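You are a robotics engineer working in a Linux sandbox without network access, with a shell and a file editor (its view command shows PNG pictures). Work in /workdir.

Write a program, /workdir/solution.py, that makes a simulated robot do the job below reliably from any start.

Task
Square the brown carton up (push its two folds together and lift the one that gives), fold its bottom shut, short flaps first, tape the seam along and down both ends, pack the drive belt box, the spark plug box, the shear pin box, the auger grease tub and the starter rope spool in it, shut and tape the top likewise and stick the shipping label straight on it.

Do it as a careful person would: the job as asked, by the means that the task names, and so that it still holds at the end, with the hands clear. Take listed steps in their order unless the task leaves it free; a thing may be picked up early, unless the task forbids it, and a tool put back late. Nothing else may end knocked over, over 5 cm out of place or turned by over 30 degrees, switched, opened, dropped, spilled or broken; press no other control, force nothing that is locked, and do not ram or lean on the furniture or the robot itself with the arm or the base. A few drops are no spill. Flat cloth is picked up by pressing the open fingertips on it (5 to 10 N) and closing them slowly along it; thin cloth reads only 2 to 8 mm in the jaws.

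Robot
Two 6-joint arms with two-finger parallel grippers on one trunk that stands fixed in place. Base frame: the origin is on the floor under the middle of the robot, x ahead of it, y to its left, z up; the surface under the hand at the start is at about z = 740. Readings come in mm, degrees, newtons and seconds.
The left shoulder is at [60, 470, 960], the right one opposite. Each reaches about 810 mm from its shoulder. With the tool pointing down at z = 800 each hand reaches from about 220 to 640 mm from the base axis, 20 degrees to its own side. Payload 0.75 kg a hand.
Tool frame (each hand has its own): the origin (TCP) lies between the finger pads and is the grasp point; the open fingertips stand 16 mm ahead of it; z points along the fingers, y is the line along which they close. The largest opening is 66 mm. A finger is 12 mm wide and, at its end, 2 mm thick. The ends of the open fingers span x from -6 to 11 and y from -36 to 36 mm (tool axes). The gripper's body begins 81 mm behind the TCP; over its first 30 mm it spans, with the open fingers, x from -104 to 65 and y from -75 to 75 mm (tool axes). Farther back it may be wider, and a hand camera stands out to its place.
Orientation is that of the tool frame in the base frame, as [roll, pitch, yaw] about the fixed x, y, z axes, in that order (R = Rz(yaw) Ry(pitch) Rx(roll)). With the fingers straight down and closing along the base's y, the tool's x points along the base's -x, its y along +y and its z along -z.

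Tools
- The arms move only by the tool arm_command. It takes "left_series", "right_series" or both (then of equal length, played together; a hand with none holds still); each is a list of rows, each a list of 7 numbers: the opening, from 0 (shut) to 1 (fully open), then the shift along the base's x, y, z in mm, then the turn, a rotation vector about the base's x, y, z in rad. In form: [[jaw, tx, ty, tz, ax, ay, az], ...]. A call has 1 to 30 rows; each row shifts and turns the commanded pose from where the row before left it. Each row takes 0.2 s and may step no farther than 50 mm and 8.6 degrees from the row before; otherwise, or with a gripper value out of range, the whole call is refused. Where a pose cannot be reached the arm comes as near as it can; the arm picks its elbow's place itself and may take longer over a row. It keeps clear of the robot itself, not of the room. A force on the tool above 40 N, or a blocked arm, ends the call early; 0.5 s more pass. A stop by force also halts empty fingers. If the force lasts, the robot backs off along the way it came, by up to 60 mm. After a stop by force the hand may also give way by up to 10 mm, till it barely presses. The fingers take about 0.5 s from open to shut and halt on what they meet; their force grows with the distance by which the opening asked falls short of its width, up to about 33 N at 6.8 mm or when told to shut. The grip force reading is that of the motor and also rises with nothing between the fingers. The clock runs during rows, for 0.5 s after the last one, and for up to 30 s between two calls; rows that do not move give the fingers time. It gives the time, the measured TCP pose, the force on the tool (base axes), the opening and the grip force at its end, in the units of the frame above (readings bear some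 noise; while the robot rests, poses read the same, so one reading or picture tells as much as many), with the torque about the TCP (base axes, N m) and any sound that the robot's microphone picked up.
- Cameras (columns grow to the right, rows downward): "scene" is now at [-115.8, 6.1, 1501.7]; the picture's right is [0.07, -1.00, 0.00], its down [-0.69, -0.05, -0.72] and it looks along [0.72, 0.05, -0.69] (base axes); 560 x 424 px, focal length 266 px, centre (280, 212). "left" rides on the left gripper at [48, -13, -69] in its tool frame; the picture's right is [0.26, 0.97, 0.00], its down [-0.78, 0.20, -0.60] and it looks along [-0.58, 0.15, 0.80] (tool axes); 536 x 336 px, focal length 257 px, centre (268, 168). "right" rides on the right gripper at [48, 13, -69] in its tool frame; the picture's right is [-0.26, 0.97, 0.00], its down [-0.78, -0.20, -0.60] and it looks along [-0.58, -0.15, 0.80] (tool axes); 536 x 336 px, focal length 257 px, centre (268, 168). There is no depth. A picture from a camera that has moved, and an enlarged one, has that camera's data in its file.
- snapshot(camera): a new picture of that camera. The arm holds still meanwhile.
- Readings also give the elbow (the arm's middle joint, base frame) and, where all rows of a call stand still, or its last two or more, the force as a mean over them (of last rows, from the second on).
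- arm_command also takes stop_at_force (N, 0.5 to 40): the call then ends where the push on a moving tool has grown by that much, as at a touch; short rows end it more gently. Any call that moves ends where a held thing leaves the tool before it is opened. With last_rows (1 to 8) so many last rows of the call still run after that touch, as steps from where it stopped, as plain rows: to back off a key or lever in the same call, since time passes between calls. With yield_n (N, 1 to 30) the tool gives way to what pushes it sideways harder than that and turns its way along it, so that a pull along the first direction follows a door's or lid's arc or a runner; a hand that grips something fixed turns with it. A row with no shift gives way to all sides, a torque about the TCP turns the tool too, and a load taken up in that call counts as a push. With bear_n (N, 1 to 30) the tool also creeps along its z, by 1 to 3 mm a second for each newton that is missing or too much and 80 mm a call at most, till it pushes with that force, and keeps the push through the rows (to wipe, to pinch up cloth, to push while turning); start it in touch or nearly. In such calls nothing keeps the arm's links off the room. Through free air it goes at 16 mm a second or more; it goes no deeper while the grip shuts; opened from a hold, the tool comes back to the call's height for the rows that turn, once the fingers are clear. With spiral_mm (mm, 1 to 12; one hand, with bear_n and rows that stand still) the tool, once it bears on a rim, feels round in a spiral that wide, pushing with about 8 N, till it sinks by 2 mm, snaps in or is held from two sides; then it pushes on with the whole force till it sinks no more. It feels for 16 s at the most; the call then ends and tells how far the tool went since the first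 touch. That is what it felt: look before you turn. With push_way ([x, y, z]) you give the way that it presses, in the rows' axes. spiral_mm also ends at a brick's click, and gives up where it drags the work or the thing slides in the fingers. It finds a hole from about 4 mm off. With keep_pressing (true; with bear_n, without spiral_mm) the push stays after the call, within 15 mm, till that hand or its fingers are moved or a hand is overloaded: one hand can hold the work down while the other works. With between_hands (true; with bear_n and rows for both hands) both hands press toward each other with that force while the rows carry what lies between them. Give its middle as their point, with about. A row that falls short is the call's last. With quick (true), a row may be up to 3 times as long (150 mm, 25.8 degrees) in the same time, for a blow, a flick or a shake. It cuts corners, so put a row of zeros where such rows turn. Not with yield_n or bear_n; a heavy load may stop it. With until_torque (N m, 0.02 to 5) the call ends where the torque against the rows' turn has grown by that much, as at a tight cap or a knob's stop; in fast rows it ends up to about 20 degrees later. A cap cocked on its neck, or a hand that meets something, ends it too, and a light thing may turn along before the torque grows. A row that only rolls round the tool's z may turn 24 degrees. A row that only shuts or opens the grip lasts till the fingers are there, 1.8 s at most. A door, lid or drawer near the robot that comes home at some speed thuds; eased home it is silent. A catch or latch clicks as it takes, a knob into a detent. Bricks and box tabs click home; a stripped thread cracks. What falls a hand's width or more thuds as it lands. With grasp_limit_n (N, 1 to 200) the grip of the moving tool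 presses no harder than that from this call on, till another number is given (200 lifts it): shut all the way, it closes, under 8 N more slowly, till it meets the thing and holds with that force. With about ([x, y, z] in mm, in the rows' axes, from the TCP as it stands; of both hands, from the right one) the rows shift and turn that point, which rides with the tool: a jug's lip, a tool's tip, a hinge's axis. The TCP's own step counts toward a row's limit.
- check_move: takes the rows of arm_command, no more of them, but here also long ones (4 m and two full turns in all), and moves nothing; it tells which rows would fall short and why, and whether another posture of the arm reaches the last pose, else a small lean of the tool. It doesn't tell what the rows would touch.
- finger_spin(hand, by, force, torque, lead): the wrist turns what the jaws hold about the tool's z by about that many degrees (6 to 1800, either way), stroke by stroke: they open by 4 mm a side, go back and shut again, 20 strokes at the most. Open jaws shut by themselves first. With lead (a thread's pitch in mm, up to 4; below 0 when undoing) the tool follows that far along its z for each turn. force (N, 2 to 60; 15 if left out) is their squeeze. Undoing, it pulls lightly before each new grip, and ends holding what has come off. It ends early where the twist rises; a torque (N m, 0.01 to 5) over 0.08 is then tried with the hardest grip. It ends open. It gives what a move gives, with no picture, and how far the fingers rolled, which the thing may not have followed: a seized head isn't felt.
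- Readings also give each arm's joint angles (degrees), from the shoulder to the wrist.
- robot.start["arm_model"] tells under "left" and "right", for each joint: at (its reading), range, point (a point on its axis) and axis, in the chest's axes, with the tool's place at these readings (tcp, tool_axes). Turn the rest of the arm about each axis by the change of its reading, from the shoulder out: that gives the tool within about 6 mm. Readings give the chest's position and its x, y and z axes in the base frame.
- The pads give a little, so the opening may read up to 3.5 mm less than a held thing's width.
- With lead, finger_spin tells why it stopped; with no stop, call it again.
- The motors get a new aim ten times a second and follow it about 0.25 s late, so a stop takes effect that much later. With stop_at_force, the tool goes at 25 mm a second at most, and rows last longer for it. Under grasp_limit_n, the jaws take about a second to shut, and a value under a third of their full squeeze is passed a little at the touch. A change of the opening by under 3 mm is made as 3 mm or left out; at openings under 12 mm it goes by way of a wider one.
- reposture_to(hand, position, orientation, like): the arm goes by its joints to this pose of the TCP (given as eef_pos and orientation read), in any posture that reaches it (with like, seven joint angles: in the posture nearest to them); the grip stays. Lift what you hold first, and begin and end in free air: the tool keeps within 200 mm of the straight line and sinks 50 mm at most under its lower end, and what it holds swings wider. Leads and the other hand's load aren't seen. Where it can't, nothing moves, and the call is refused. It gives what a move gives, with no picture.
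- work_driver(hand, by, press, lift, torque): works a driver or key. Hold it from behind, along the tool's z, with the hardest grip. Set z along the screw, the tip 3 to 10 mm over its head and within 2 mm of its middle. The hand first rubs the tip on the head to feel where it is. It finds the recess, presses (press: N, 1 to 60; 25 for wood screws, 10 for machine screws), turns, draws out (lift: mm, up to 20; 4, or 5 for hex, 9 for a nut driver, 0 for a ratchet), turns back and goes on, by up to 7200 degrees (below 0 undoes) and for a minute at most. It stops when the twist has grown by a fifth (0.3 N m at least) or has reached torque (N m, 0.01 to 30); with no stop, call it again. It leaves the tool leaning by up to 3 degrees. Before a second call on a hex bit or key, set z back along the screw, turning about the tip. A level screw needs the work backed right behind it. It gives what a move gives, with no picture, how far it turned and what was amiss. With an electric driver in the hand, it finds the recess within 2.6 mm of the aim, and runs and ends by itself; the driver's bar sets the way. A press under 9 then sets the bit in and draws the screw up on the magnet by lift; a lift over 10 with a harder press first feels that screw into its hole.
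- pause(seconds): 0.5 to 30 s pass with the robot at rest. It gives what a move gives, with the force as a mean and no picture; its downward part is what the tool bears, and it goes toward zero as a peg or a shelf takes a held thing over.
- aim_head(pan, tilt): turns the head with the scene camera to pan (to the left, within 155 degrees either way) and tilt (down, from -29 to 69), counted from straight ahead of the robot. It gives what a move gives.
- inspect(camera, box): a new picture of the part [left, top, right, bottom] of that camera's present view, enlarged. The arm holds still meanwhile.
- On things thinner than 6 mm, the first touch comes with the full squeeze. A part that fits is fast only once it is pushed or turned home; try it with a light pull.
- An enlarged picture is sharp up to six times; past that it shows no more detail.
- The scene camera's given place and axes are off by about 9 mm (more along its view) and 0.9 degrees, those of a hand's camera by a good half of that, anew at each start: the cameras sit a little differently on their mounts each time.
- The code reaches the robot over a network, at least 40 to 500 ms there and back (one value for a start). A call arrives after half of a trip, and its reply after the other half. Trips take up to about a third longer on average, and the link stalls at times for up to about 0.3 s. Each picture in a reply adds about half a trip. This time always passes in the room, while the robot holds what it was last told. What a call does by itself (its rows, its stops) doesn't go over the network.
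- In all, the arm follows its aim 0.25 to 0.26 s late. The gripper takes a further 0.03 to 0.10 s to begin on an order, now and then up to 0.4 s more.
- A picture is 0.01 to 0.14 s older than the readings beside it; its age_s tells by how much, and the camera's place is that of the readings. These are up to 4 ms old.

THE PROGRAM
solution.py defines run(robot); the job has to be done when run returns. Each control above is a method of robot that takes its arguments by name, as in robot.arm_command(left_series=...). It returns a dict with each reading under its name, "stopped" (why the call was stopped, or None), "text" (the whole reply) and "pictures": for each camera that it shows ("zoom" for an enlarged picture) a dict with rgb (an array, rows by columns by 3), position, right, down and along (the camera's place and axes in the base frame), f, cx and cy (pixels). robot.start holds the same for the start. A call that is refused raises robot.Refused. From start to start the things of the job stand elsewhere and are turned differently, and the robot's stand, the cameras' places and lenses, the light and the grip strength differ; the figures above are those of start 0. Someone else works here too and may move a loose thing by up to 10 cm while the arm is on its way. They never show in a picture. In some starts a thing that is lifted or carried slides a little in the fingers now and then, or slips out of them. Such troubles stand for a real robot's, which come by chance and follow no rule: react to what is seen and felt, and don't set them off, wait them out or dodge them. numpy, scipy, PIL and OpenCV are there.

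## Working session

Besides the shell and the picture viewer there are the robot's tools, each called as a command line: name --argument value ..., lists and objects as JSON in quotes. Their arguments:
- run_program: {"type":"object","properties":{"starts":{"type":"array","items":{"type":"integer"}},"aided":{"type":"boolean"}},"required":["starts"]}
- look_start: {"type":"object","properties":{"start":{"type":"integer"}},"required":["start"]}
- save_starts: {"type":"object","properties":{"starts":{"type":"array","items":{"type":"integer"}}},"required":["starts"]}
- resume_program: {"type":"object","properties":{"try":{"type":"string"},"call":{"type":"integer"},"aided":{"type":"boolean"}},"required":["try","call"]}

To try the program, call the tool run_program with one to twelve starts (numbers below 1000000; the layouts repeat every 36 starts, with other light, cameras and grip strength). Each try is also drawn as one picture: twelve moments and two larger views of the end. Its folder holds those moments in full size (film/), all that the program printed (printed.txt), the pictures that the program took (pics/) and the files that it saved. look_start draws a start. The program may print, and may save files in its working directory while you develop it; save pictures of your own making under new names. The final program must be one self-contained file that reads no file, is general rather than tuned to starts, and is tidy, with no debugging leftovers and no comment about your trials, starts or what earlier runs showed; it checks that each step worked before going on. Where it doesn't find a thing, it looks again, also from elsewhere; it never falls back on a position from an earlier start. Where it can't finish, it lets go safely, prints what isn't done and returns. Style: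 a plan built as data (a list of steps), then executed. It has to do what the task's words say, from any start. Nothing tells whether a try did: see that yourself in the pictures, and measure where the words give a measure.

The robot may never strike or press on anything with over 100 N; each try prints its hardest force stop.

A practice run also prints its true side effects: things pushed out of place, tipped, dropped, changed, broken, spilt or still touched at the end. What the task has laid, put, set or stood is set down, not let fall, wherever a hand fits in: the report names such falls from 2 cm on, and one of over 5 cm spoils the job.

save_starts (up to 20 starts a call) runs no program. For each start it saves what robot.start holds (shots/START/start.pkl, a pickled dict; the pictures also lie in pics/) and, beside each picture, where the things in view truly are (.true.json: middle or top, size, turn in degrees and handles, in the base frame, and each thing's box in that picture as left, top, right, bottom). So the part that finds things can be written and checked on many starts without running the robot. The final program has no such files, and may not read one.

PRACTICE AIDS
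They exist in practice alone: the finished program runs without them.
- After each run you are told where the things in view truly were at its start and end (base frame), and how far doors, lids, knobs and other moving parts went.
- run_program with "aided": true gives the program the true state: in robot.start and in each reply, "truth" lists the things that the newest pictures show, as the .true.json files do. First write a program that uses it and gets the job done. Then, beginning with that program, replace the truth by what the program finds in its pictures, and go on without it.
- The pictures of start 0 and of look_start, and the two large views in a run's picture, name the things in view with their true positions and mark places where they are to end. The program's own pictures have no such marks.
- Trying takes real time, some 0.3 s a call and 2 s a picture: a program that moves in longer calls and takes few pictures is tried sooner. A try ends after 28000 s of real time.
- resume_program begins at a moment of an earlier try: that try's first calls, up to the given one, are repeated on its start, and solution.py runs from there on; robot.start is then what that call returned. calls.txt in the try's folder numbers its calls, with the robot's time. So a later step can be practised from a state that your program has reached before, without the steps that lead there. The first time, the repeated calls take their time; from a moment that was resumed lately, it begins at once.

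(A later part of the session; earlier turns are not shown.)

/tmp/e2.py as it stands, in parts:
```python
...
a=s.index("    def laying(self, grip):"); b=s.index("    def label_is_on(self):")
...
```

```bash
cd /workdir; cat s2/b_rig.py
```

```text
# ---------------------------------------------------------------- moving the arms

# In degrees: what each joint gives for a newton metre on the tool, and how it sags and sticks under the arm's own weight.
COMPLIANCE = vec(0.3, 0.25, 0.22, 0.5, 0.3, 2.0)
SAG = vec(0, 0.11, 0.05, 0.3, 0.25, 0)
FRICTION, FRICTION_GROWTH = vec(0.19, 0.43, 0.22, 0.15, 0.22, 0.17), vec(0, 0.06, 0.05, 0.1, 0, 0)
HOME = vec(5, -15, 110, 0, 80, 0)
NO_FORCE = np.zeros(3)

Way = namedtuple('Way', 'score margin path postures')


def softness(hand, q, force, load):
    """Degrees by which each joint is sent beyond its place: to push with a force, against sag and against friction."""
    run, elbow, wrist = limbs(hand, q + 0.01 * np.eye(7, 6))
    lifting = 8 * elbow[:, 2] + 17.5 * wrist[:, 2] + 5.5 * run.p[:, 2]
    work = np.array([run.p @ (force + load * Z), lifting, load * run.p[:, 2]])
    push, own, carried = np.degrees(work[:, :6] - work[:, 6:]) / 10
    return COMPLIANCE * push, SAG * own, FRICTION + FRICTION_GROWTH * np.abs(own + carried)


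def joint_track(hand, postures):
    """Postures a row apart that go by the joints through the given ones."""
    track = [postures[0]]
    for a, b in zip(postures, postures[1:]):
        run = forward(hand, np.linspace(a, b, 9))
        shift, spin = np.max([run[i].gap(run[i + 1]) for i in range(8)], axis=0) * 8
        track += list(np.linspace(a, b, 2 + int(max(shift / 40, spin / 7.5, np.abs(b - a).max() / 10)))[1:])
    return np.array(track)


def nearly_straight(bend):
    """A posture in free air with the wrist bent a little one way or the other."""
    return vec(5, -15, 125, 0, 20 * np.sign(bend), 0)


def spare(room):
    """The least room along a track beyond what is wanted, which is little at its ends and 25 mm on the way."""
    ramp = 2.0 * np.arange(len(room)) - 4
    return (room - np.minimum(25, np.minimum(room[0] + ramp, room[-1] + ramp[::-1]))).min()


class Arm:
    """What is known of one arm and its hand."""

    def __init__(self):
        self.offset = np.zeros(6)  # true joint angles less the readings
        self.mount = np.zeros(6)  # true place of the hand camera against the given one
        self.aim = None  # the posture that it was last sent to, while it presses on something
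        self.lag, self.strain = np.zeros(6), np.zeros(6)
        self.opening = OPENING
        self.load, self.held = 0.0, np.zeros((0, 4))  # the weight of what it holds, and balls around that in the tool's axes

    def unload(self):
        self.load, self.held = 0.0, np.zeros((0, 4))


class Rig:
    """The two arms. Goals are true poses; joint offsets, friction and softness are made up for in the rows."""

    def __init__(self, robot):
        self.robot = robot
        self.reply = dict(robot.start)
        self.arms = {h: Arm() for h in HANDS}
        self.sounds = ''

    def call(self, name, **arguments):
        try:
            reply = getattr(self.robot, name)(**arguments)
        except self.robot.Refused as refusal:
            raise Stuck(f'{name} was refused: {refusal}') from None
        self.reply.update(reply)
        self.sounds += str(reply.get('heard') or '')
        return reply

    def read_joints(self, hand):
        """The motors' angles, refined by the finer reading of the tool's pose."""
        q = np.delete(self.reply[hand + '_joint angles'], 2)
        R = Rotation.from_euler('xyz', self.reply[hand + '_orientation'], degrees=True).as_matrix()
        finer = wrap(inverse(hand, Pose(self.reply[hand + '_eef_pos'], R), np.sign(q[4]) or 1) - q)
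        return q + finer if np.abs(finer).max() < 1 else q

    def joints(self, hand):
        return self.read_joints(hand) + self.arms[hand].offset

    def pose(self, hand):
        return forward(hand, self.joints(hand))

    def tip(self, hand):
        return self.pose(hand) @ (TIP * Z)

    def width(self, hand):
        return self.reply[hand + '_width']

    def is_borne(self, hand, force=20):
        """Whether something under the hand pushes it up with more than so many newtons."""
        return self.reply[hand + '_contact_force'][2] > force

    def aim(self, hand):
        return self.joints(hand) if self.arms[hand].aim is None else self.arms[hand].aim

    def goal(self, hand):
        """Where the hand is, or is meant to be while it presses."""
        return forward(hand, self.aim(hand))

    def commands(self, hand, track, push):
        """Poses to command along a track of true postures, building up a push (N) over the first rows."""
        arm = self.arms[hand]
        out = []
        for i, q in enumerate(track):
            give, sag, friction = softness(hand, q, push, arm.load)
            if i:
                change = (give - arm.strain) / max(1, min(4, len(track)) - i)
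                arm.strain = arm.strain + change
                arm.lag = np.clip(arm.lag + 12 * (q - track[i - 1] + change), -friction, friction)
            out.append(q + sag + arm.strain + arm.lag)
        run = forward(hand, np.array(out) - arm.offset)
        return [run[i] for i in range(len(out))]

    def drive(self, tracks, push):
        """Plays tracks of postures together; a stop or a row that falls short raises Stuck."""
        runs = subdivide({h: self.commands(h, t, push.get(h, NO_FORCE)) for h, t in tracks.items()}, 49, 8.5)
        rows = {h + '_series': np.c_[np.full(len(run.p) - 1, self.arms[h].opening / OPENING), np.diff(run.p, axis=0),
                                     rotvec(run.R[1:] @ run.R[:-1].transpose(0, 2, 1))].tolist() for h, run in runs.items()}
        for h, track in tracks.items():
            self.arms[h].aim = track[-1] if h in push else None
        for i in range(0, len(next(iter(rows.values()))), 30):
            reply = self.call('arm_command', **{name: series[i:i + 30] for name, series in rows.items()})
            if reply['stopped'] or 'out of reach' in reply['text']:
                for h in tracks:
                    self.arms[h].aim, self.arms[h].lag, self.arms[h].strain = None, np.zeros(6), np.zeros(6)
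                raise Stuck(f'a move ended early: {reply["stopped"] or "out of reach"}')

    def move(self, paths, step=25.0, push=None, jaws=None, rest=0):
        """Moves hands along straight lines through waypoints; push gives the force of each hand that is in touch."""
        paths, push, jaws = {h: p if isinstance(p, list) else [p] for h, p in paths.items()}, push or {}, jaws or {}
        for h in (*push, *jaws):
            paths.setdefault(h, [self.goal(h)])
        tracks = {}
        for h, run in subdivide({h: [self.goal(h)] + p for h, p in paths.items()}, step, min(6.5, step / 2)).items():
            track = follow(h, run, np.sign(self.aim(h)[4]))
            track += 360 * np.round((self.aim(h) - track[0]) / 360)
            if slack(track) < min(-5, slack(track[0]) - 1):
                raise Stuck(f'the {h} hand cannot reach {np.round(run.p[-1])}')
            tracks[h] = np.vstack([track] + [track[-1]] * rest)
        for h, opening in jaws.items():
            self.arms[h].opening = opening
        self.drive(tracks, push)

    def press(self, push, rest=3):
        self.move({}, push=push, rest=rest)

    def bear_down(self, hand, force):
        """Presses a hand on what it touches until it reads about so many newtons."""
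        push = 0
        for _ in range(2):
            push += 0.7 * (force - self.reply[hand + '_contact_force'][2])
            self.press({hand: -push * Z})

    def wait(self, seconds):
        self.call('pause', seconds=seconds)

    def grip(self, jaws):
        self.move({}, jaws=jaws, rest=3)

    def limit_grip(self, hand, force):
        still = [self.arms[hand].opening / OPENING, *[0] * 6]
        self.call('arm_command', grasp_limit_n=force, **{hand + '_series': [still] * 4})

    def settle(self, goals, within=2.0):
        """Corrects free hands until they are within some millimetres of their goals."""
        for _ in range(3):
            off = {h: g for h, g in goals.items() if max(self.pose(h).gap(g)) > within and not self.is_borne(h)}
            if off:
                self.move(off)

    def balls(self, hand, track, opening=None):
        """Balls around the fingers with what they hold, and around the rest of the arm."""
        arm = self.arms[hand]
        fingers, body = arm_balls(hand, track, arm.opening if opening is None else opening)
        return np.concatenate([fingers, placed(forward(hand, np.atleast_2d(track)), arm.held)], 1), body

    def room(self, hand, track, blocks):
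        """For each posture of a track, the room to the blocks and to the other arm where it is now."""
        balls = np.concatenate(self.balls(hand, track), 1)
        others = np.concatenate(self.balls(OTHER[hand], self.joints(OTHER[hand])), 1)
        to_shoulder = clearance(balls[:, :-LINK_BALLS], [SHOULDERS[hand]])
        return np.min([clearance(balls, blocks), to_shoulder, between(balls, others)], axis=0)

    def apart(self, tracks, openings):
        """For each step of two tracks, the room between the arms."""
        steps = np.arange(max(map(len, tracks.values())))
        tracks = {h: track.take(steps, 0, mode='clip') for h, track in tracks.items()}
        return between(*(np.concatenate(self.balls(h, track, openings.get(h)), 1) for h, track in tracks.items()))

    def route(self, hand, q, blocks):
        """A track through free air to a posture, over whatever is in the way; None if there is none."""
        def raised(posture, degrees):
            return posture - degrees * np.eye(6)[1]

        def drawn_in(posture, lift):
            return np.r_[raised(HOME, lift)[:3], posture[3:]]

        now, best = self.joints(hand), (-np.inf, None)
        lifts = [(8, 0), (0, 8), (8, 8), (18, 0), (0, 18), (18, 18), (30, 30)]
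        detours = [[]] + [[raised(now, a), raised(q, b)] for a, b in lifts]
        detours += [[raised(now, a), drawn_in(now, a), drawn_in(q, a), raised(q, a)] for a in (0, 12, 25)]
        for detour in detours:
            track = joint_track(hand, [now, *detour, q])
            room = self.room(hand, track, [BENCH, *blocks])
            if room.min() >= min(5, room[0] - 5, room[-1] - 5) and spare(room) > best[0]:
                best = spare(room), track
            if best[0] >= 0:
                break
        return best[1]

    def travel(self, postures, blocks, openings=None):
        """Takes hands to postures by their joints: together where that is safe, else one after the other."""
        openings = {h: (openings or {}).get(h, self.arms[h].opening) for h in postures}
        postures = {h: q for h, q in postures.items()
                    if np.abs(self.joints(h) - q).max() > 2.5 or openings[h] != self.arms[h].opening}
        for hand in postures:
            self.arms[hand].opening = openings[hand]
        if len(postures) == 2 and all(self.joints(h)[4] * q[4] > 0 for h, q in postures.items()):
            tracks = {h: self.route(h, q, blocks) for h, q in postures.items()}
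            if all(track is not None for track in tracks.values()) and spare(self.apart(tracks, {}) - 15) >= 0:
                return self.drive(tracks, {})
        for hand, q in postures.items():
            if self.joints(hand)[4] * q[4] < 0:
                self.go(hand, nearly_straight(-q[4]), blocks)
                self.reposture(hand, nearly_straight(q[4]))
            self.go(hand, q, blocks)

    def go(self, hand, q, blocks):
        track = self.route(hand, q, blocks)
        if track is None:
            raise Stuck(f'the {hand} hand has no free way')
        self.drive({hand: track}, {})

    def reposture(self, hand, q):
        """Swings the wrist through its straight position, which rows cannot do."""
        arm, now = self.arms[hand], self.joints(hand)
        pose = forward(hand, q - arm.offset)
        self.call('reposture_to', hand=hand, position=pose.p.tolist(), like=np.insert(q - arm.offset, 2, 0).tolist(),
                  orientation=Rotation.from_matrix(pose.R).as_euler('xyz', degrees=True).tolist())
        arm.aim, arm.lag, arm.strain = None, FRICTION * np.sign(q - now), np.zeros(6)

    def ways(self, hand, options, blocks, touched, opening, enough, breadth=0):
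        """The best ways for a hand to follow one of some paths, given as (cost, waypoints); a low score is good.

        The margin is the least of the joints' slack and the room left. The fingers may meet the bench and the touched blocks.
        """
        found = []
        for cost, path in sorted(options, key=lambda option: option[0]):
            if found and cost - enough > min(way.score for way in found) + breadth:
                break
            corners = Pose([p.p for p in path], [p.R for p in path])
            for bend in (1, -1):
                postures = inverse(hand, corners, bend)
                if slack(postures) < -2:
                    continue
                track = follow(hand, subdivide({hand: path}, 30, 12)[hand], bend)
                read = track - self.arms[hand].offset
                margin = min(enough, slack(read) - 1, slack(track) + 2, (bend * read[:, 4]).min() - 12)
                if margin > 0:
                    fingers, body = self.balls(hand, track, opening)
                    margin = min(margin, clearance(fingers, blocks).min(), clearance(body, [BENCH, *blocks, *touched]).min(),
                                 clearance(body[:, :-LINK_BALLS], [SHOULDERS[hand]]).min())
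                if margin > 0:
                    score = cost + 0.005 * np.abs(track[0] - HOME).sum() + (bend < 0) - margin
                    found.append(Way(score, margin, path, postures))
        return sorted(found, key=lambda way: way.score)

    def choose(self, variants, blocks, touched, openings, enough=12.0):
        """Among variants, each {hand: options}, the best {hand: way} in which the arms keep clear of each other."""
        found = []
        for variant in variants:
            ways, breadth = [], 8 * (len(variant) - 1)
            for hand, options in variant.items():
                ways.append(self.ways(hand, options, blocks, touched, openings[hand], enough, breadth) if all(ways) else [])
            found += [(sum(way.score for way in together), dict(zip(variant, together)))
                      for together in itertools.product(*ways)]
        best = np.inf, None
        for score, choice in sorted(found, key=lambda pair: pair[0]):
            if score - enough >= best[0]:
                break
            tracks = {hand: way.postures for hand, way in choice.items()}
            gap = min(enough, self.apart(tracks, openings).min() - 3) if len(tracks) == 2 else enough
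            if gap > 0 and score - gap < best[0]:
                best = score - gap, choice
        if best[1] is None:
            raise Stuck('the hands cannot get there')
        return best[1]
```

```bash
cd /workdir; python3 - <<'E'
from PIL import Image
import glob
fs=['058_left','061_left','065_right','069_right','072_left','076_left','080_right','083_right','054_zoom']
W=Image.new('RGB',(536*3,336*3))
for i,f in enumerate(fs):
    W.paste(Image.open(f'runs/097_start126/pics/{f}.png').convert('RGB').resize((536,336)),(536*(i%3),336*(i//3)))
W.save('/tmp/a.png')
E
ls shots | head -50; ls shots/18 shots/18/pics
```

```text
0
1
10
11
12
13
14
15
16
17
18
19
2
20
21
22
23
24
25
26
27
28
29
3
30
31
32
33
34
35
4
5
6
7
8
9
shots/18:
pics
start.pkl

shots/18/pics:
000_left.json
000_left.png
000_left.true.json
000_right.json
000_right.png
000_right.true.json
000_scene.json
000_scene.png
000_scene.true.json
```

View /tmp/a.png

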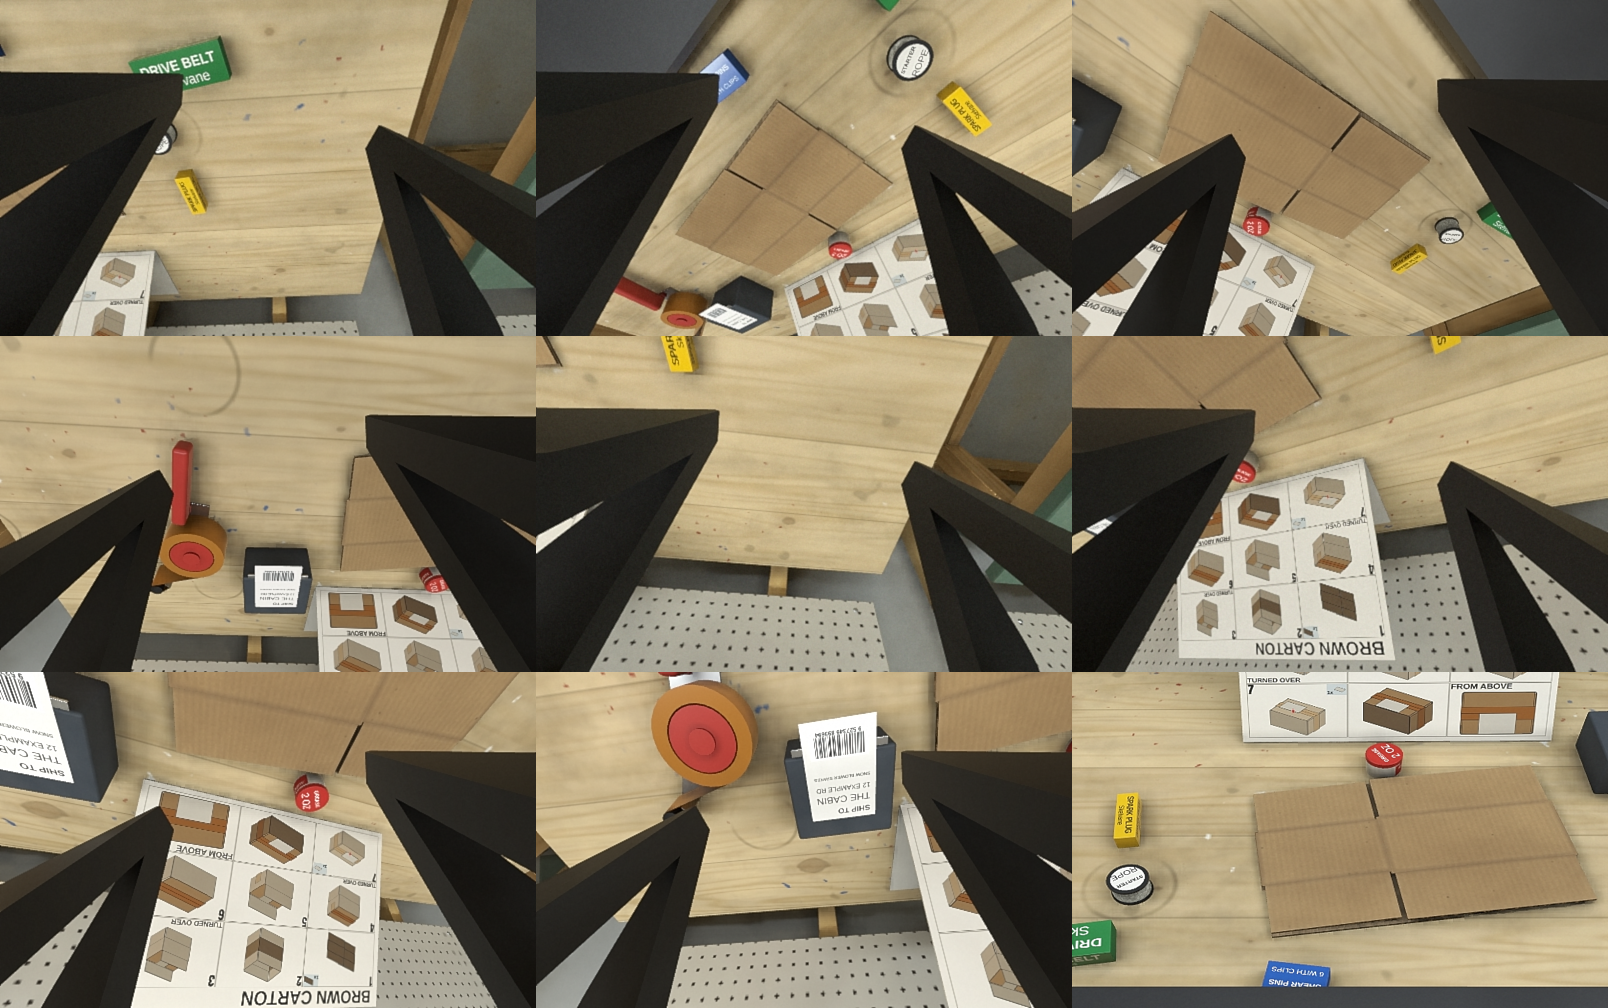

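```bash
cd /workdir; sed -n 1,400p s2/g_job.py
```

```text
# ---------------------------------------------------------------- the job

# Places (x, y, heading) where both arms can do their part.
FLAT_PLACE = (370, 45, 90)
FOLDING_PLACE = (348, -25, 136)
PACKING_PLACE = (345, 8, 136)
START_PLACE = (346, 102, 125)  # for the tape's start
FINISH_PLACE = (392, -62, 155)  # for the tape's finish
LABELLING_PLACE = (358, 20, 124)
TURNING_PLACE = (395, 70, 92)  # of the diagonal about which the carton is turned over

END = HALF[0] + ROLLER  # the roller's middle when it bears on an end wall
TOP = ROLLER + BOARD / 2
ON_HANDLE = tip_pose(vec(-196.5, 33.5, -16), axes(-Z, -Y))

# The roller's strokes: its middle (x, z) over the seam, how far the handle leans back, and its push (N) ahead and down.
STROKES = {
    'start': [(-END - 40, 20, 50, 0, 0), (-END - 15, -32, 57, 0, 0), (-END, -32, 57, 11, 0), (-END, -18, 57, 11, 0),
              (-END, 2, 57, 11, 0), (-END + 3, 30, 50, 0, 0), (-97, 34, 36, 0, 0), (-100, TOP, 32, 2, 9),
              (-50, TOP, 22, 2, 9), (-4, TOP, 15, 2, 9), (-30, 50, 20, 0, 0), (-70, 90, 35, 0, 0)],
    'finish': [(-50, 70, 0, 0, 0), (-50, TOP + 5, 0, 0, 0), (-45, TOP, 0, 2, 9), (20, TOP, -5, 2, 9), (60, TOP, -20, 2, 9),
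               (105, TOP, -34, 2, 9), (108, 36, -36, 0, 0), (END + 18, 30, -48, 0, 0), (END + 14, -6, -58, 0, 0),
               (END, -6, -58, -16, 0), (END, -24, -58, -19, 0), (END, -43, -58, -19, 0), (END + 20, -35, -50, 0, 0),
               (END + 25, 0, -35, 0, 0), (END + 25, 50, -25, 0, 0), (END - 10, 90, -20, 0, 0)]}
LABEL_PLACES = [level(0, y, 3, yaw) for y in (-30, 30) for yaw in (180, 0)]
PINCH = -42 * X  # where the fingertips hold the label
LABEL_TILTS = (20, 27, 14, 34)  # by which they bend its end up


def on_flap(carton, side, key, face, sway, edgewise):
    """Shut fingertips on a flap's outer (1) or inner (-1) face; the key is (flap angle, way from its crease, lean)."""
    angle, reach, lean = key
    along, out, _ = carton.wall(side).R.T
    point = carton.flap(side, angle) @ vec(0, face * (6 if edgewise else 3), reach)
    return tip_pose(point, turn(out, sway) @ axes(leaning(-out, lean), -along if edgewise else out))


def on_corner(carton, corner, depth, gap, lean):
    """Open fingers astride one of the carton's upright edges, each on one wall."""
    out = carton.rim.R @ unit([*corner, 0])
    point = carton.rim @ vec(*(HALF * corner + [corner[1] * SHORT / 2 * cos(carton.shear), 0]), -depth)
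    return tip_pose(point + out * (gap - OPENING / 2), axes(leaning(-out, lean), np.cross(Z, out)))


def from_above(path, height):
    return [path[0].shifted(height * Z), *path, path[-1].shifted(height * Z)]


def both_rolls(cost, path):
    return [(cost, path), (cost, [pose.rolled() for pose in path])]


class Job(Eyes):
    """The steps of the job, and the checks that tell whether they are done."""

    def __init__(self, robot):
        super().__init__(robot)
        self.done = set()
        self.label = None  # where it sticks, in the frame of the carton's rim

    # -------------------------------------------- getting there and back

    def approach(self, choice, openings=None, watched=None):
        """Brings the hands to the starts of their ways, makes sure that the work is still there, and gives the paths."""
        self.rig.travel({hand: way.postures[0] for hand, way in choice.items()}, self.obstacles(), openings)
        self.rig.settle({hand: way.path[0] for hand, way in choice.items()}, 3)
        if watched:
            self.check_place(watched, next(iter(choice)))
        return {hand: way.path for hand, way in choice.items()}

    def approach_to(self, thing, variants, openings, touched=None, enough=12.0):
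        """Chooses how the hands will work on a thing, and approaches it."""
        openings = openings if isinstance(openings, dict) else dict.fromkeys(HANDS, openings)
        touched = thing.blocks() if touched is None else touched
        choice = self.rig.choose(variants, self.obstacles(thing), touched, openings, enough)
        return self.approach(choice, openings, thing)

    def move_through(self, paths, part, **how):
        self.rig.move({hand: path[part] for hand, path in paths.items()}, **how)

    def stand_back_and_look(self, expected):
        self.carton = expected
        self.park()
        self.find_carton()

    def draw_back(self, hand):
        self.rig.arms[hand].aim = None
        if np.abs(self.rig.joints(hand) - HOME).max() > 5:
            pose = self.rig.pose(hand)
            with suppress(Stuck):
                self.rig.move({hand: [pose.backed(15).shifted(10 * Z), pose.backed(45).shifted(45 * Z)]})

    def recover(self):
        """Draws the hands back from a step that went wrong, frees them of the gun and looks at everything anew."""
        if self.holds_gun() and self.rig.width('right') < 10:
            self.gun.grip = None
            self.rig.arms['right'].unload()
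        pinching = {hand: 30 for hand, arm in self.rig.arms.items()
                    if arm.opening < 1 < self.rig.width(hand) and not len(arm.held)}
        if pinching:
            self.rig.grip(pinching)
        for hand in sorted(HANDS, reverse=True):
            self.draw_back(hand)
        self.park()
        if self.carton:
            self.find_carton()
            self.let_go()
            self.find_things()

    def let_go(self):
        """Puts the gun back, if it is in the hand, and takes the hands clear."""
        if self.holds_gun():
            self.put_gun_back()
        self.park()

    def calibrate(self):
        self.rig.travel(dict.fromkeys(HANDS, HOME), UNSEEN)
        self.cameras.calibrate()
        self.done.add('calibrated')

    def is_calibrated(self):
        return 'calibrated' in self.done

    def knows_the_bench(self):
        return all(thing.pose for thing in (self.gun, self.feeder, *self.goods))

    # -------------------------------------------- the goods

    def pick_ways(self, hand, good, grip):
        """Ways to take a good with a grip; a box that is met a little askew comes into line as the jaws shut."""
        if good.is_round:
            stances = [(0, yaw, 0) for yaw in range(0, 360, 20)]
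        else:
            stances = [(0.4 * abs(skew) + 0.025 * sway ** 2, yaw + skew, sway)
                       for yaw in (0, 180) for skew in (0, -12, 12, -24, 24) for sway in (0, -12, 12, -22, 22)]
        options = []
        for cost, yaw, sway in stances:
            swayed = Pose(max(0, OPENING / 2 * abs(sin(sway)) - 9) * Z, turn(X, sway))
            down = level(*good.pose.p, good.pose.yaw + yaw) @ swayed @ grip
            options.append((cost, [down.backed(30).shifted(45 * Z), down.backed(35), down, down.shifted(55 * Z)]))
        return self.rig.ways(hand, options, self.obstacles(good), good.blocks(), self.opening_for(good), 10)

    @staticmethod
    def opening_for(good):
        return min(OPENING, good.size[1] + 30)

    @staticmethod
    def grip_on(good, lean):
        return tip_pose(vec(5 * sin(lean), 0, 9 + 6 * abs(sin(lean)) - good.size[2] / 2), axes(leaning(X, lean), Y))

    def plan_transfer(self, hand, good, targets, leans, into=None):
        """The best grip, way to pick and way to put, for taking a good to one of some (cost, pose) targets."""
        best = np.inf, None
        blocks, touched, rise = self.obstacles(good, into), into.blocks() if into else [], 185 if into else 60
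        for lean in leans:
            grip = self.grip_on(good, lean)
            picks = self.pick_ways(hand, good, grip)
            if not picks or picks[0].score + 0.1 * abs(lean) - 10 > best[0]:
                continue
            options = [(cost, [(target @ grip).shifted(rise * Z), target @ grip]) for cost, target in targets]
            puts = self.rig.ways(hand, options, blocks, touched, good.size[1] + 10, 10)
            if puts and picks[0].score + puts[0].score + 0.1 * abs(lean) < best[0]:
                best = picks[0].score + puts[0].score + 0.1 * abs(lean), (grip, picks[0], puts[0])
        return best[1]

    def transfer(self, hand, good, grip, pick, put):
        """Takes a good from one place to another; if it cannot be set down there, it goes back to where it lay."""
        rig, arm = self.rig, self.rig.arms[hand]
        _, near, down, lifted = self.approach({hand: pick}, {hand: self.opening_for(good)}, good)[hand]
        rig.move({hand: near})
        rig.settle({hand: near})
        rig.move({hand: down}, step=12)
        rig.settle({hand: down}, 3.5)
        if rig.is_borne(hand):
            raise Stuck(f'the fingers have come down on the {good.name}')
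        rig.grip({hand: 0})
        if not any(-7 < rig.width(hand) - side < 9 for side in good.size[1:]):
            rig.grip({hand: self.opening_for(good)})
            raise Stuck(f'the jaws have missed the {good.name}')
        good.pose, arm.held = None, np.c_[grip.inv() @ good.outline(), np.full(len(good.outline()), 2)]
        try:
            rig.move({hand: lifted}, step=15)
            self.set_down(hand, good, grip, put)
        except Stuck:
            if len(arm.held):
                self.draw_back(hand)
                self.set_down(hand, good, grip, pick._replace(path=[lifted, down], postures=pick.postures[::-1]))
            raise

    def set_down(self, hand, good, grip, way):
        """Lowers a good until it stands, on another one if that is in its place."""
        rig, arm = self.rig, self.rig.arms[hand]
        above, down = self.approach({hand: way})[hand]
        rig.settle({hand: above}, 1.5)
        if rig.width(hand) < min(good.size) - 9:
            arm.unload()
            raise Stuck(f'the {good.name} has slipped out')
        for height, step in ((34, 15), (22, 6), (11, 6), (0, 6)):
            rig.move({hand: down.shifted(height * Z)}, step=step, rest=not height)
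            if rig.is_borne(hand, 15):
                break
        rig.grip({hand: min(OPENING, good.size[1] + 10)})
        good.pose = down.shifted(height * Z) @ grip.inv()
        arm.unload()
        rig.move({hand: above}, step=15)

    def is_at_hand(self, good):
        """Whether a good lies clear of the work on the carton, where the left hand can take it for packing."""
        return ((good.pose @ good.outline())[:, 1].min() > 315
                and all(self.pick_ways('left', good, self.grip_on(good, lean)) for lean in (-21, 0)))

    def goods_are_at_hand(self):
        return all(good.pose and self.is_at_hand(good) for good in self.goods)

    def spots_for(self, good, hand, spots, z):
        """Poses for a good on free spots, lying along the arm's reach, with costs that favour room around it."""
        others, targets = self.obstacles(good, self.carton), []
        for x, y, cost in spots:
            pose = level(x, y, z + good.size[2] / 2 + 1, azimuth(vec(x, y, 0) - SHOULDER[hand]))
            room = min(block.distance(pose @ good.outline()).min() for block in others)
            if room > 20 and self.cameras.bench.distance(pose.p) < -15:
                targets += [(cost + 0.4 * max(0, 50 - room), stance) for stance in (pose, pose.rolled())]
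        return sorted(targets, key=lambda target: target[0])[:16]

    def put_a_good_aside(self):
        """Moves one good to the left of the bench; one that is too far off goes first onto the flat carton."""
        if not self.knows_the_bench():
            self.find_things()
        waiting = [good for good in self.goods if not self.is_at_hand(good)]
        aside = [(x, y, 0.04 * (545 - y) + 0.02 * abs(x - 430))
                 for x, y in grid(range(290, 600, 15), (360, 385, 430, 455, 480, 520, 545))]
        halfway = [(x, y, 0.03 * abs(y - 40)) for x, y in grid(range(280, 440, 25), range(-50, 100, 25))
                   if self.carton.blocks()[0].distance(vec(x, y, TABLE + 5) + 50 * grid((-1, 1), (-1, 1), [0])).max() < 0]
        moves = [('left', good, aside, TABLE) for good in sorted(waiting, key=lambda good: -good.pose.p[1])]
        moves += [('right', good, halfway, FLAT_TOP) for good in waiting if good.pose.p[0] > 470]
        for hand, good, spots, z in moves:
            targets = self.spots_for(good, hand, spots, z)
            plan = self.plan_transfer(hand, good, targets, (0, -20, 20, -35, 35, -50, 50, -62, 62))
            if plan:
                self.transfer(hand, good, *plan)
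                self.park(hand)
                return self.find_things()
        if waiting:
            raise Stuck('no good can be reached')

    def is_packed(self, index):
        return self.goods[index].packed

    def pack(self, index):
        good, rim = self.goods[index], self.carton.rim
        self.find(good)
        if good.packed:
            return
        x, y = good.slot
        sway = 16 * np.sign(y)
        low = Pose(0 * Z, turn(X, sway)) @ good.outline()
        slot = rim @ Pose([x, y, FLOOR + 2 - low[:, 2].min() - rim.p[2]], turn(X, sway))
        leans = 0, -8, 8, -15, 15, -21, 21, -27, 27
        plan = self.plan_transfer('left', good, [(0, slot), (0, slot.rolled())], leans, self.carton)
        if plan is None:
            raise Stuck(f'there is no way to pack the {good.name}')
        self.transfer('left', good, *plan)
        self.stand_back_and_look(self.carton)
        good.packed = self.shows_in_carton(good)

    # -------------------------------------------- setting the carton up

    def is_at(self, place, within=12):
        x, y, yaw = place
        return length(self.carton.middle[:2] - [x, y]) < within and abs(wrap(self.carton.rim.yaw - yaw)) < within / 3

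    def lies_to_hand(self):
        return not self.carton.is_flat or self.is_at(FLAT_PLACE, 20)

    def drag_flat_carton(self):
        """Both hands press on the flat carton and draw it to its place, or as far toward it as they can."""
        start = level(*self.carton.middle[:2], FLAT_TOP, self.carton.rim.yaw)
        goal = level(*FLAT_PLACE[:2], FLAT_TOP, FLAT_PLACE[2])
        others, outline = self.obstacles(self.carton)[1:], grid(np.linspace(-187, 187, 9), np.linspace(-127, 127, 7), [-5])
        variants = []
        for share, lead in itertools.product((1, 0.6, 0.3), (1, 2.5, 0.4)):
            steps = [Pose(start.toward(goal, t ** (1 / lead) * share).p, start.toward(goal, t ** lead * share).R)
                     for t in np.linspace(0, 1, 6)]
            room = [min(block.distance(step @ outline).min() for block in others) for step in steps]
            if min(room) < min(8, room[0] - 2):
                continue
            variant = {hand: [] for hand in HANDS}
            for (hand, side), lean, closing in itertools.product(zip(HANDS, (1, -1)), (15, 30), (X, Y)):
                spot = steps[3].R.T @ vec(-25, 85 * side, 0)
                path = [tip_pose(step @ spot, axes(leaning(-side * Y, lean), closing)) for step in steps]
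                variant[hand] += both_rolls(30 * (1 - share) + 0.1 * lean, from_above(path, 40))
            variants.append(variant)
        paths = self.approach_to(self.carton, variants, 0)
        down = dict.fromkeys(HANDS, -12 * Z)
        self.move_through(paths, 1, step=10)
        self.rig.press(down)
        self.move_through(paths, slice(2, -1), step=8, push=down)
        self.move_through(paths, -1, step=10)
        end = paths['left'][-2].p + paths['right'][-2].p - paths['left'][1].p - paths['right'][1].p
        turned = azimuth(paths['left'][-2].p - paths['right'][-2].p) - azimuth(paths['left'][1].p - paths['right'][1].p)
        middle = (paths['left'][1].p + paths['right'][1].p) / 2
        self.stand_back_and_look(self.carton.at(self.carton.rim.turned(Z, turned, middle).shifted(end / 2)))

    def is_squared(self):
        return 62 < self.carton.shear < 110

    def square_up(self):
        """The left hand backs one fold; the right pushes the other to it and lifts it past square, as card springs back."""
        rig, u, shear = self.rig, self.carton.rim.R[:, 0], self.carton.shear
        backed_fold = vec(*self.carton.middle[:2], TABLE) + (LONG + SHORT * cos(shear)) / 2 * u

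        def backing(point, lean):
            return tip_pose(point, axes(leaning(-u, lean), u))

        def hooking(point, lean):
            R = axes(leaning(u, lean), u)
            return tip_pose(point + OPENING / 2 * R[:, 1], R)

        free_fold = backed_fold - (LONG + SHORT * cos(shear)) * u + SHORT * (sin(shear) - sin(2)) * Z
        beside = {'left': backing(backed_fold + 11 * u, 25), 'right': hooking(free_fold - 16 * u, 13)}
        above = (40 + SHORT * sin(shear)) * Z
        variant = {hand: [(0, [pose.shifted(above), pose])] for hand, pose in beside.items()}
        self.approach_to(self.carton, [variant], {'left': 0, 'right': OPENING})
        rig.move(beside, step=12)
        rig.press(dict.fromkeys(HANDS, -4 * Z), 2)
        rig.move({'right': rig.pose('right').shifted(8 * Z)}, rest=2)
        rig.move({'right': rig.pose('right').shifted(22 * u)}, step=6, push={'left': -3 * Z - 8 * u, 'right': 8 * u})
        back, hook = rig.tip('left'), rig.pose('right') @ vec(0, -OPENING / 2, TIP)

        def slide(angle):
            return -np.interp(angle, [50, 86], [0, 100]) * u

        def lifted(angle):
            point = hook + SHORT * (u * (cos(shear) - cos(angle)) + Z * (sin(angle) - sin(shear))) + slide(angle)
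            return hooking(point, np.interp(angle, [12, 90], [13, 25]))

        for angle, force in ((6, 14), (11, 24), (22, 10), (35, 7), (50, 5), (68, 5), (86, 5)):
            if angle > shear:
                diagonal = unit(u * (LONG + SHORT * cos(angle)) - Z * SHORT * sin(angle))
                rise, lean = np.interp(angle, [35, 86], [0, 10]), np.interp(angle, [35, 75], [25, 36])
                backer = backing(back + slide(angle) + rise * Z, lean)
                rig.move({'left': backer, 'right': lifted(angle)}, step=8, rest=4 * (force > 20),
                         push={'left': -force * (diagonal @ u) * u, 'right': force * diagonal})
        rig.press({'right': 4 * u - 14 * Z}, 2)
        rig.move({'left': [rig.pose('left').shifted(70 * u + 30 * Z), rig.pose('left').shifted(130 * u + 170 * Z)]})
        for angle in (95, 105, 120, 135):
            rig.move({'right': lifted(angle)}, step=8, push={'right': 4 * u * (angle < 110) - 14 * Z})
        rig.wait(1)
        rig.move({'right': [lifted(angle) for angle in (120, 105, 90, 78)]}, step=12, push={'right': NO_FORCE})
        rig.move({'right': rig.pose('right').shifted(-20 * u + 50 * Z)})
        self.stand_back_and_look(Carton.lying(backed_fold + slide(86) - (LONG + SHORT * cos(85)) / 2 * u, azimuth(u), 85))

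    def stands(self):
        return self.carton.stands

    def stand_up(self):
        """The right hand takes the upper bottom flap and tips the carton onto its open top flaps."""
        rig, carton = self.rig, self.carton
        start = carton.pose
        u, _, out = start.R.T
        crease = carton.flap(3, carton.flaps[3])
        options = []
        for slant, half_turn in itertools.product((35, 25, 45), (180, 0)):
            grip = tip_pose(crease @ (56 * Z), axes(-out * cos(slant) + u * sin(slant), Z))
            bent = grip.turned(u, 10, crease.p).turned(u, 10)
            goal = level(*FOLDING_PLACE[:2], ON_FLAPS - WALL / 2, FOLDING_PLACE[2] + half_turn)
            swing = wrap(goal.yaw - start.yaw)
            keys = (20, 0, 125, 0), (45, 0.1, 170, 0), (70, 0.45, 185, 0.4), (90, 1, 170, 1)
            stations = [Pose([*start.toward(goal, share).p[:2], TABLE + z], turn(Z, part * swing) @ turn(u, tilt) @ start.R)
                        for tilt, part, z, share in keys]
            carried = [station @ start.inv() @ grip for station in (*stations, goal)]
            path = [bent.backed(45).shifted(40 * Z), bent.backed(45), bent, *carried, carried[-1].backed(50)]
            options += both_rolls(0.2 * abs(slant - 35), path)
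        path = self.approach_to(self.carton, [{'right': options}], 56, touched=[])['right']
        rig.move({'right': path[1]})
        rig.settle({'right': path[1]})
        rig.move({'right': path[2]}, step=15)
        rig.grip({'right': 0})
        if not 0.8 < rig.width('right') < 8:
            rig.grip({'right': 56})
            raise Stuck('the jaws have missed the flap')
        rig.move({'right': path[3:-2]}, step=20)
        rig.move({'right': path[-2]}, step=10, push={'right': -3 * Z})
        rig.grip({'right': 40})
        rig.move({'right': path[-1]})
        self.stand_back_and_look(carton.at(level(*FOLDING_PLACE[:2], ON_FLAPS, FOLDING_PLACE[2])))

    def slide_to(self, place, _within):
        goal = level(*place[:2], self.carton.rim.p[2], place[2])
        if np.abs(self.carton.flaps[list(SHORT_SIDES)]).max() < 20:
            self.lead_by_flap(goal)
        else:
            self.push_by_corners(goal)

    def lead_by_flap(self, goal):
        """One hand pinches a standing short flap and leads the carton over the bench."""
        rig, carton = self.rig, self.carton
        variants = []
```

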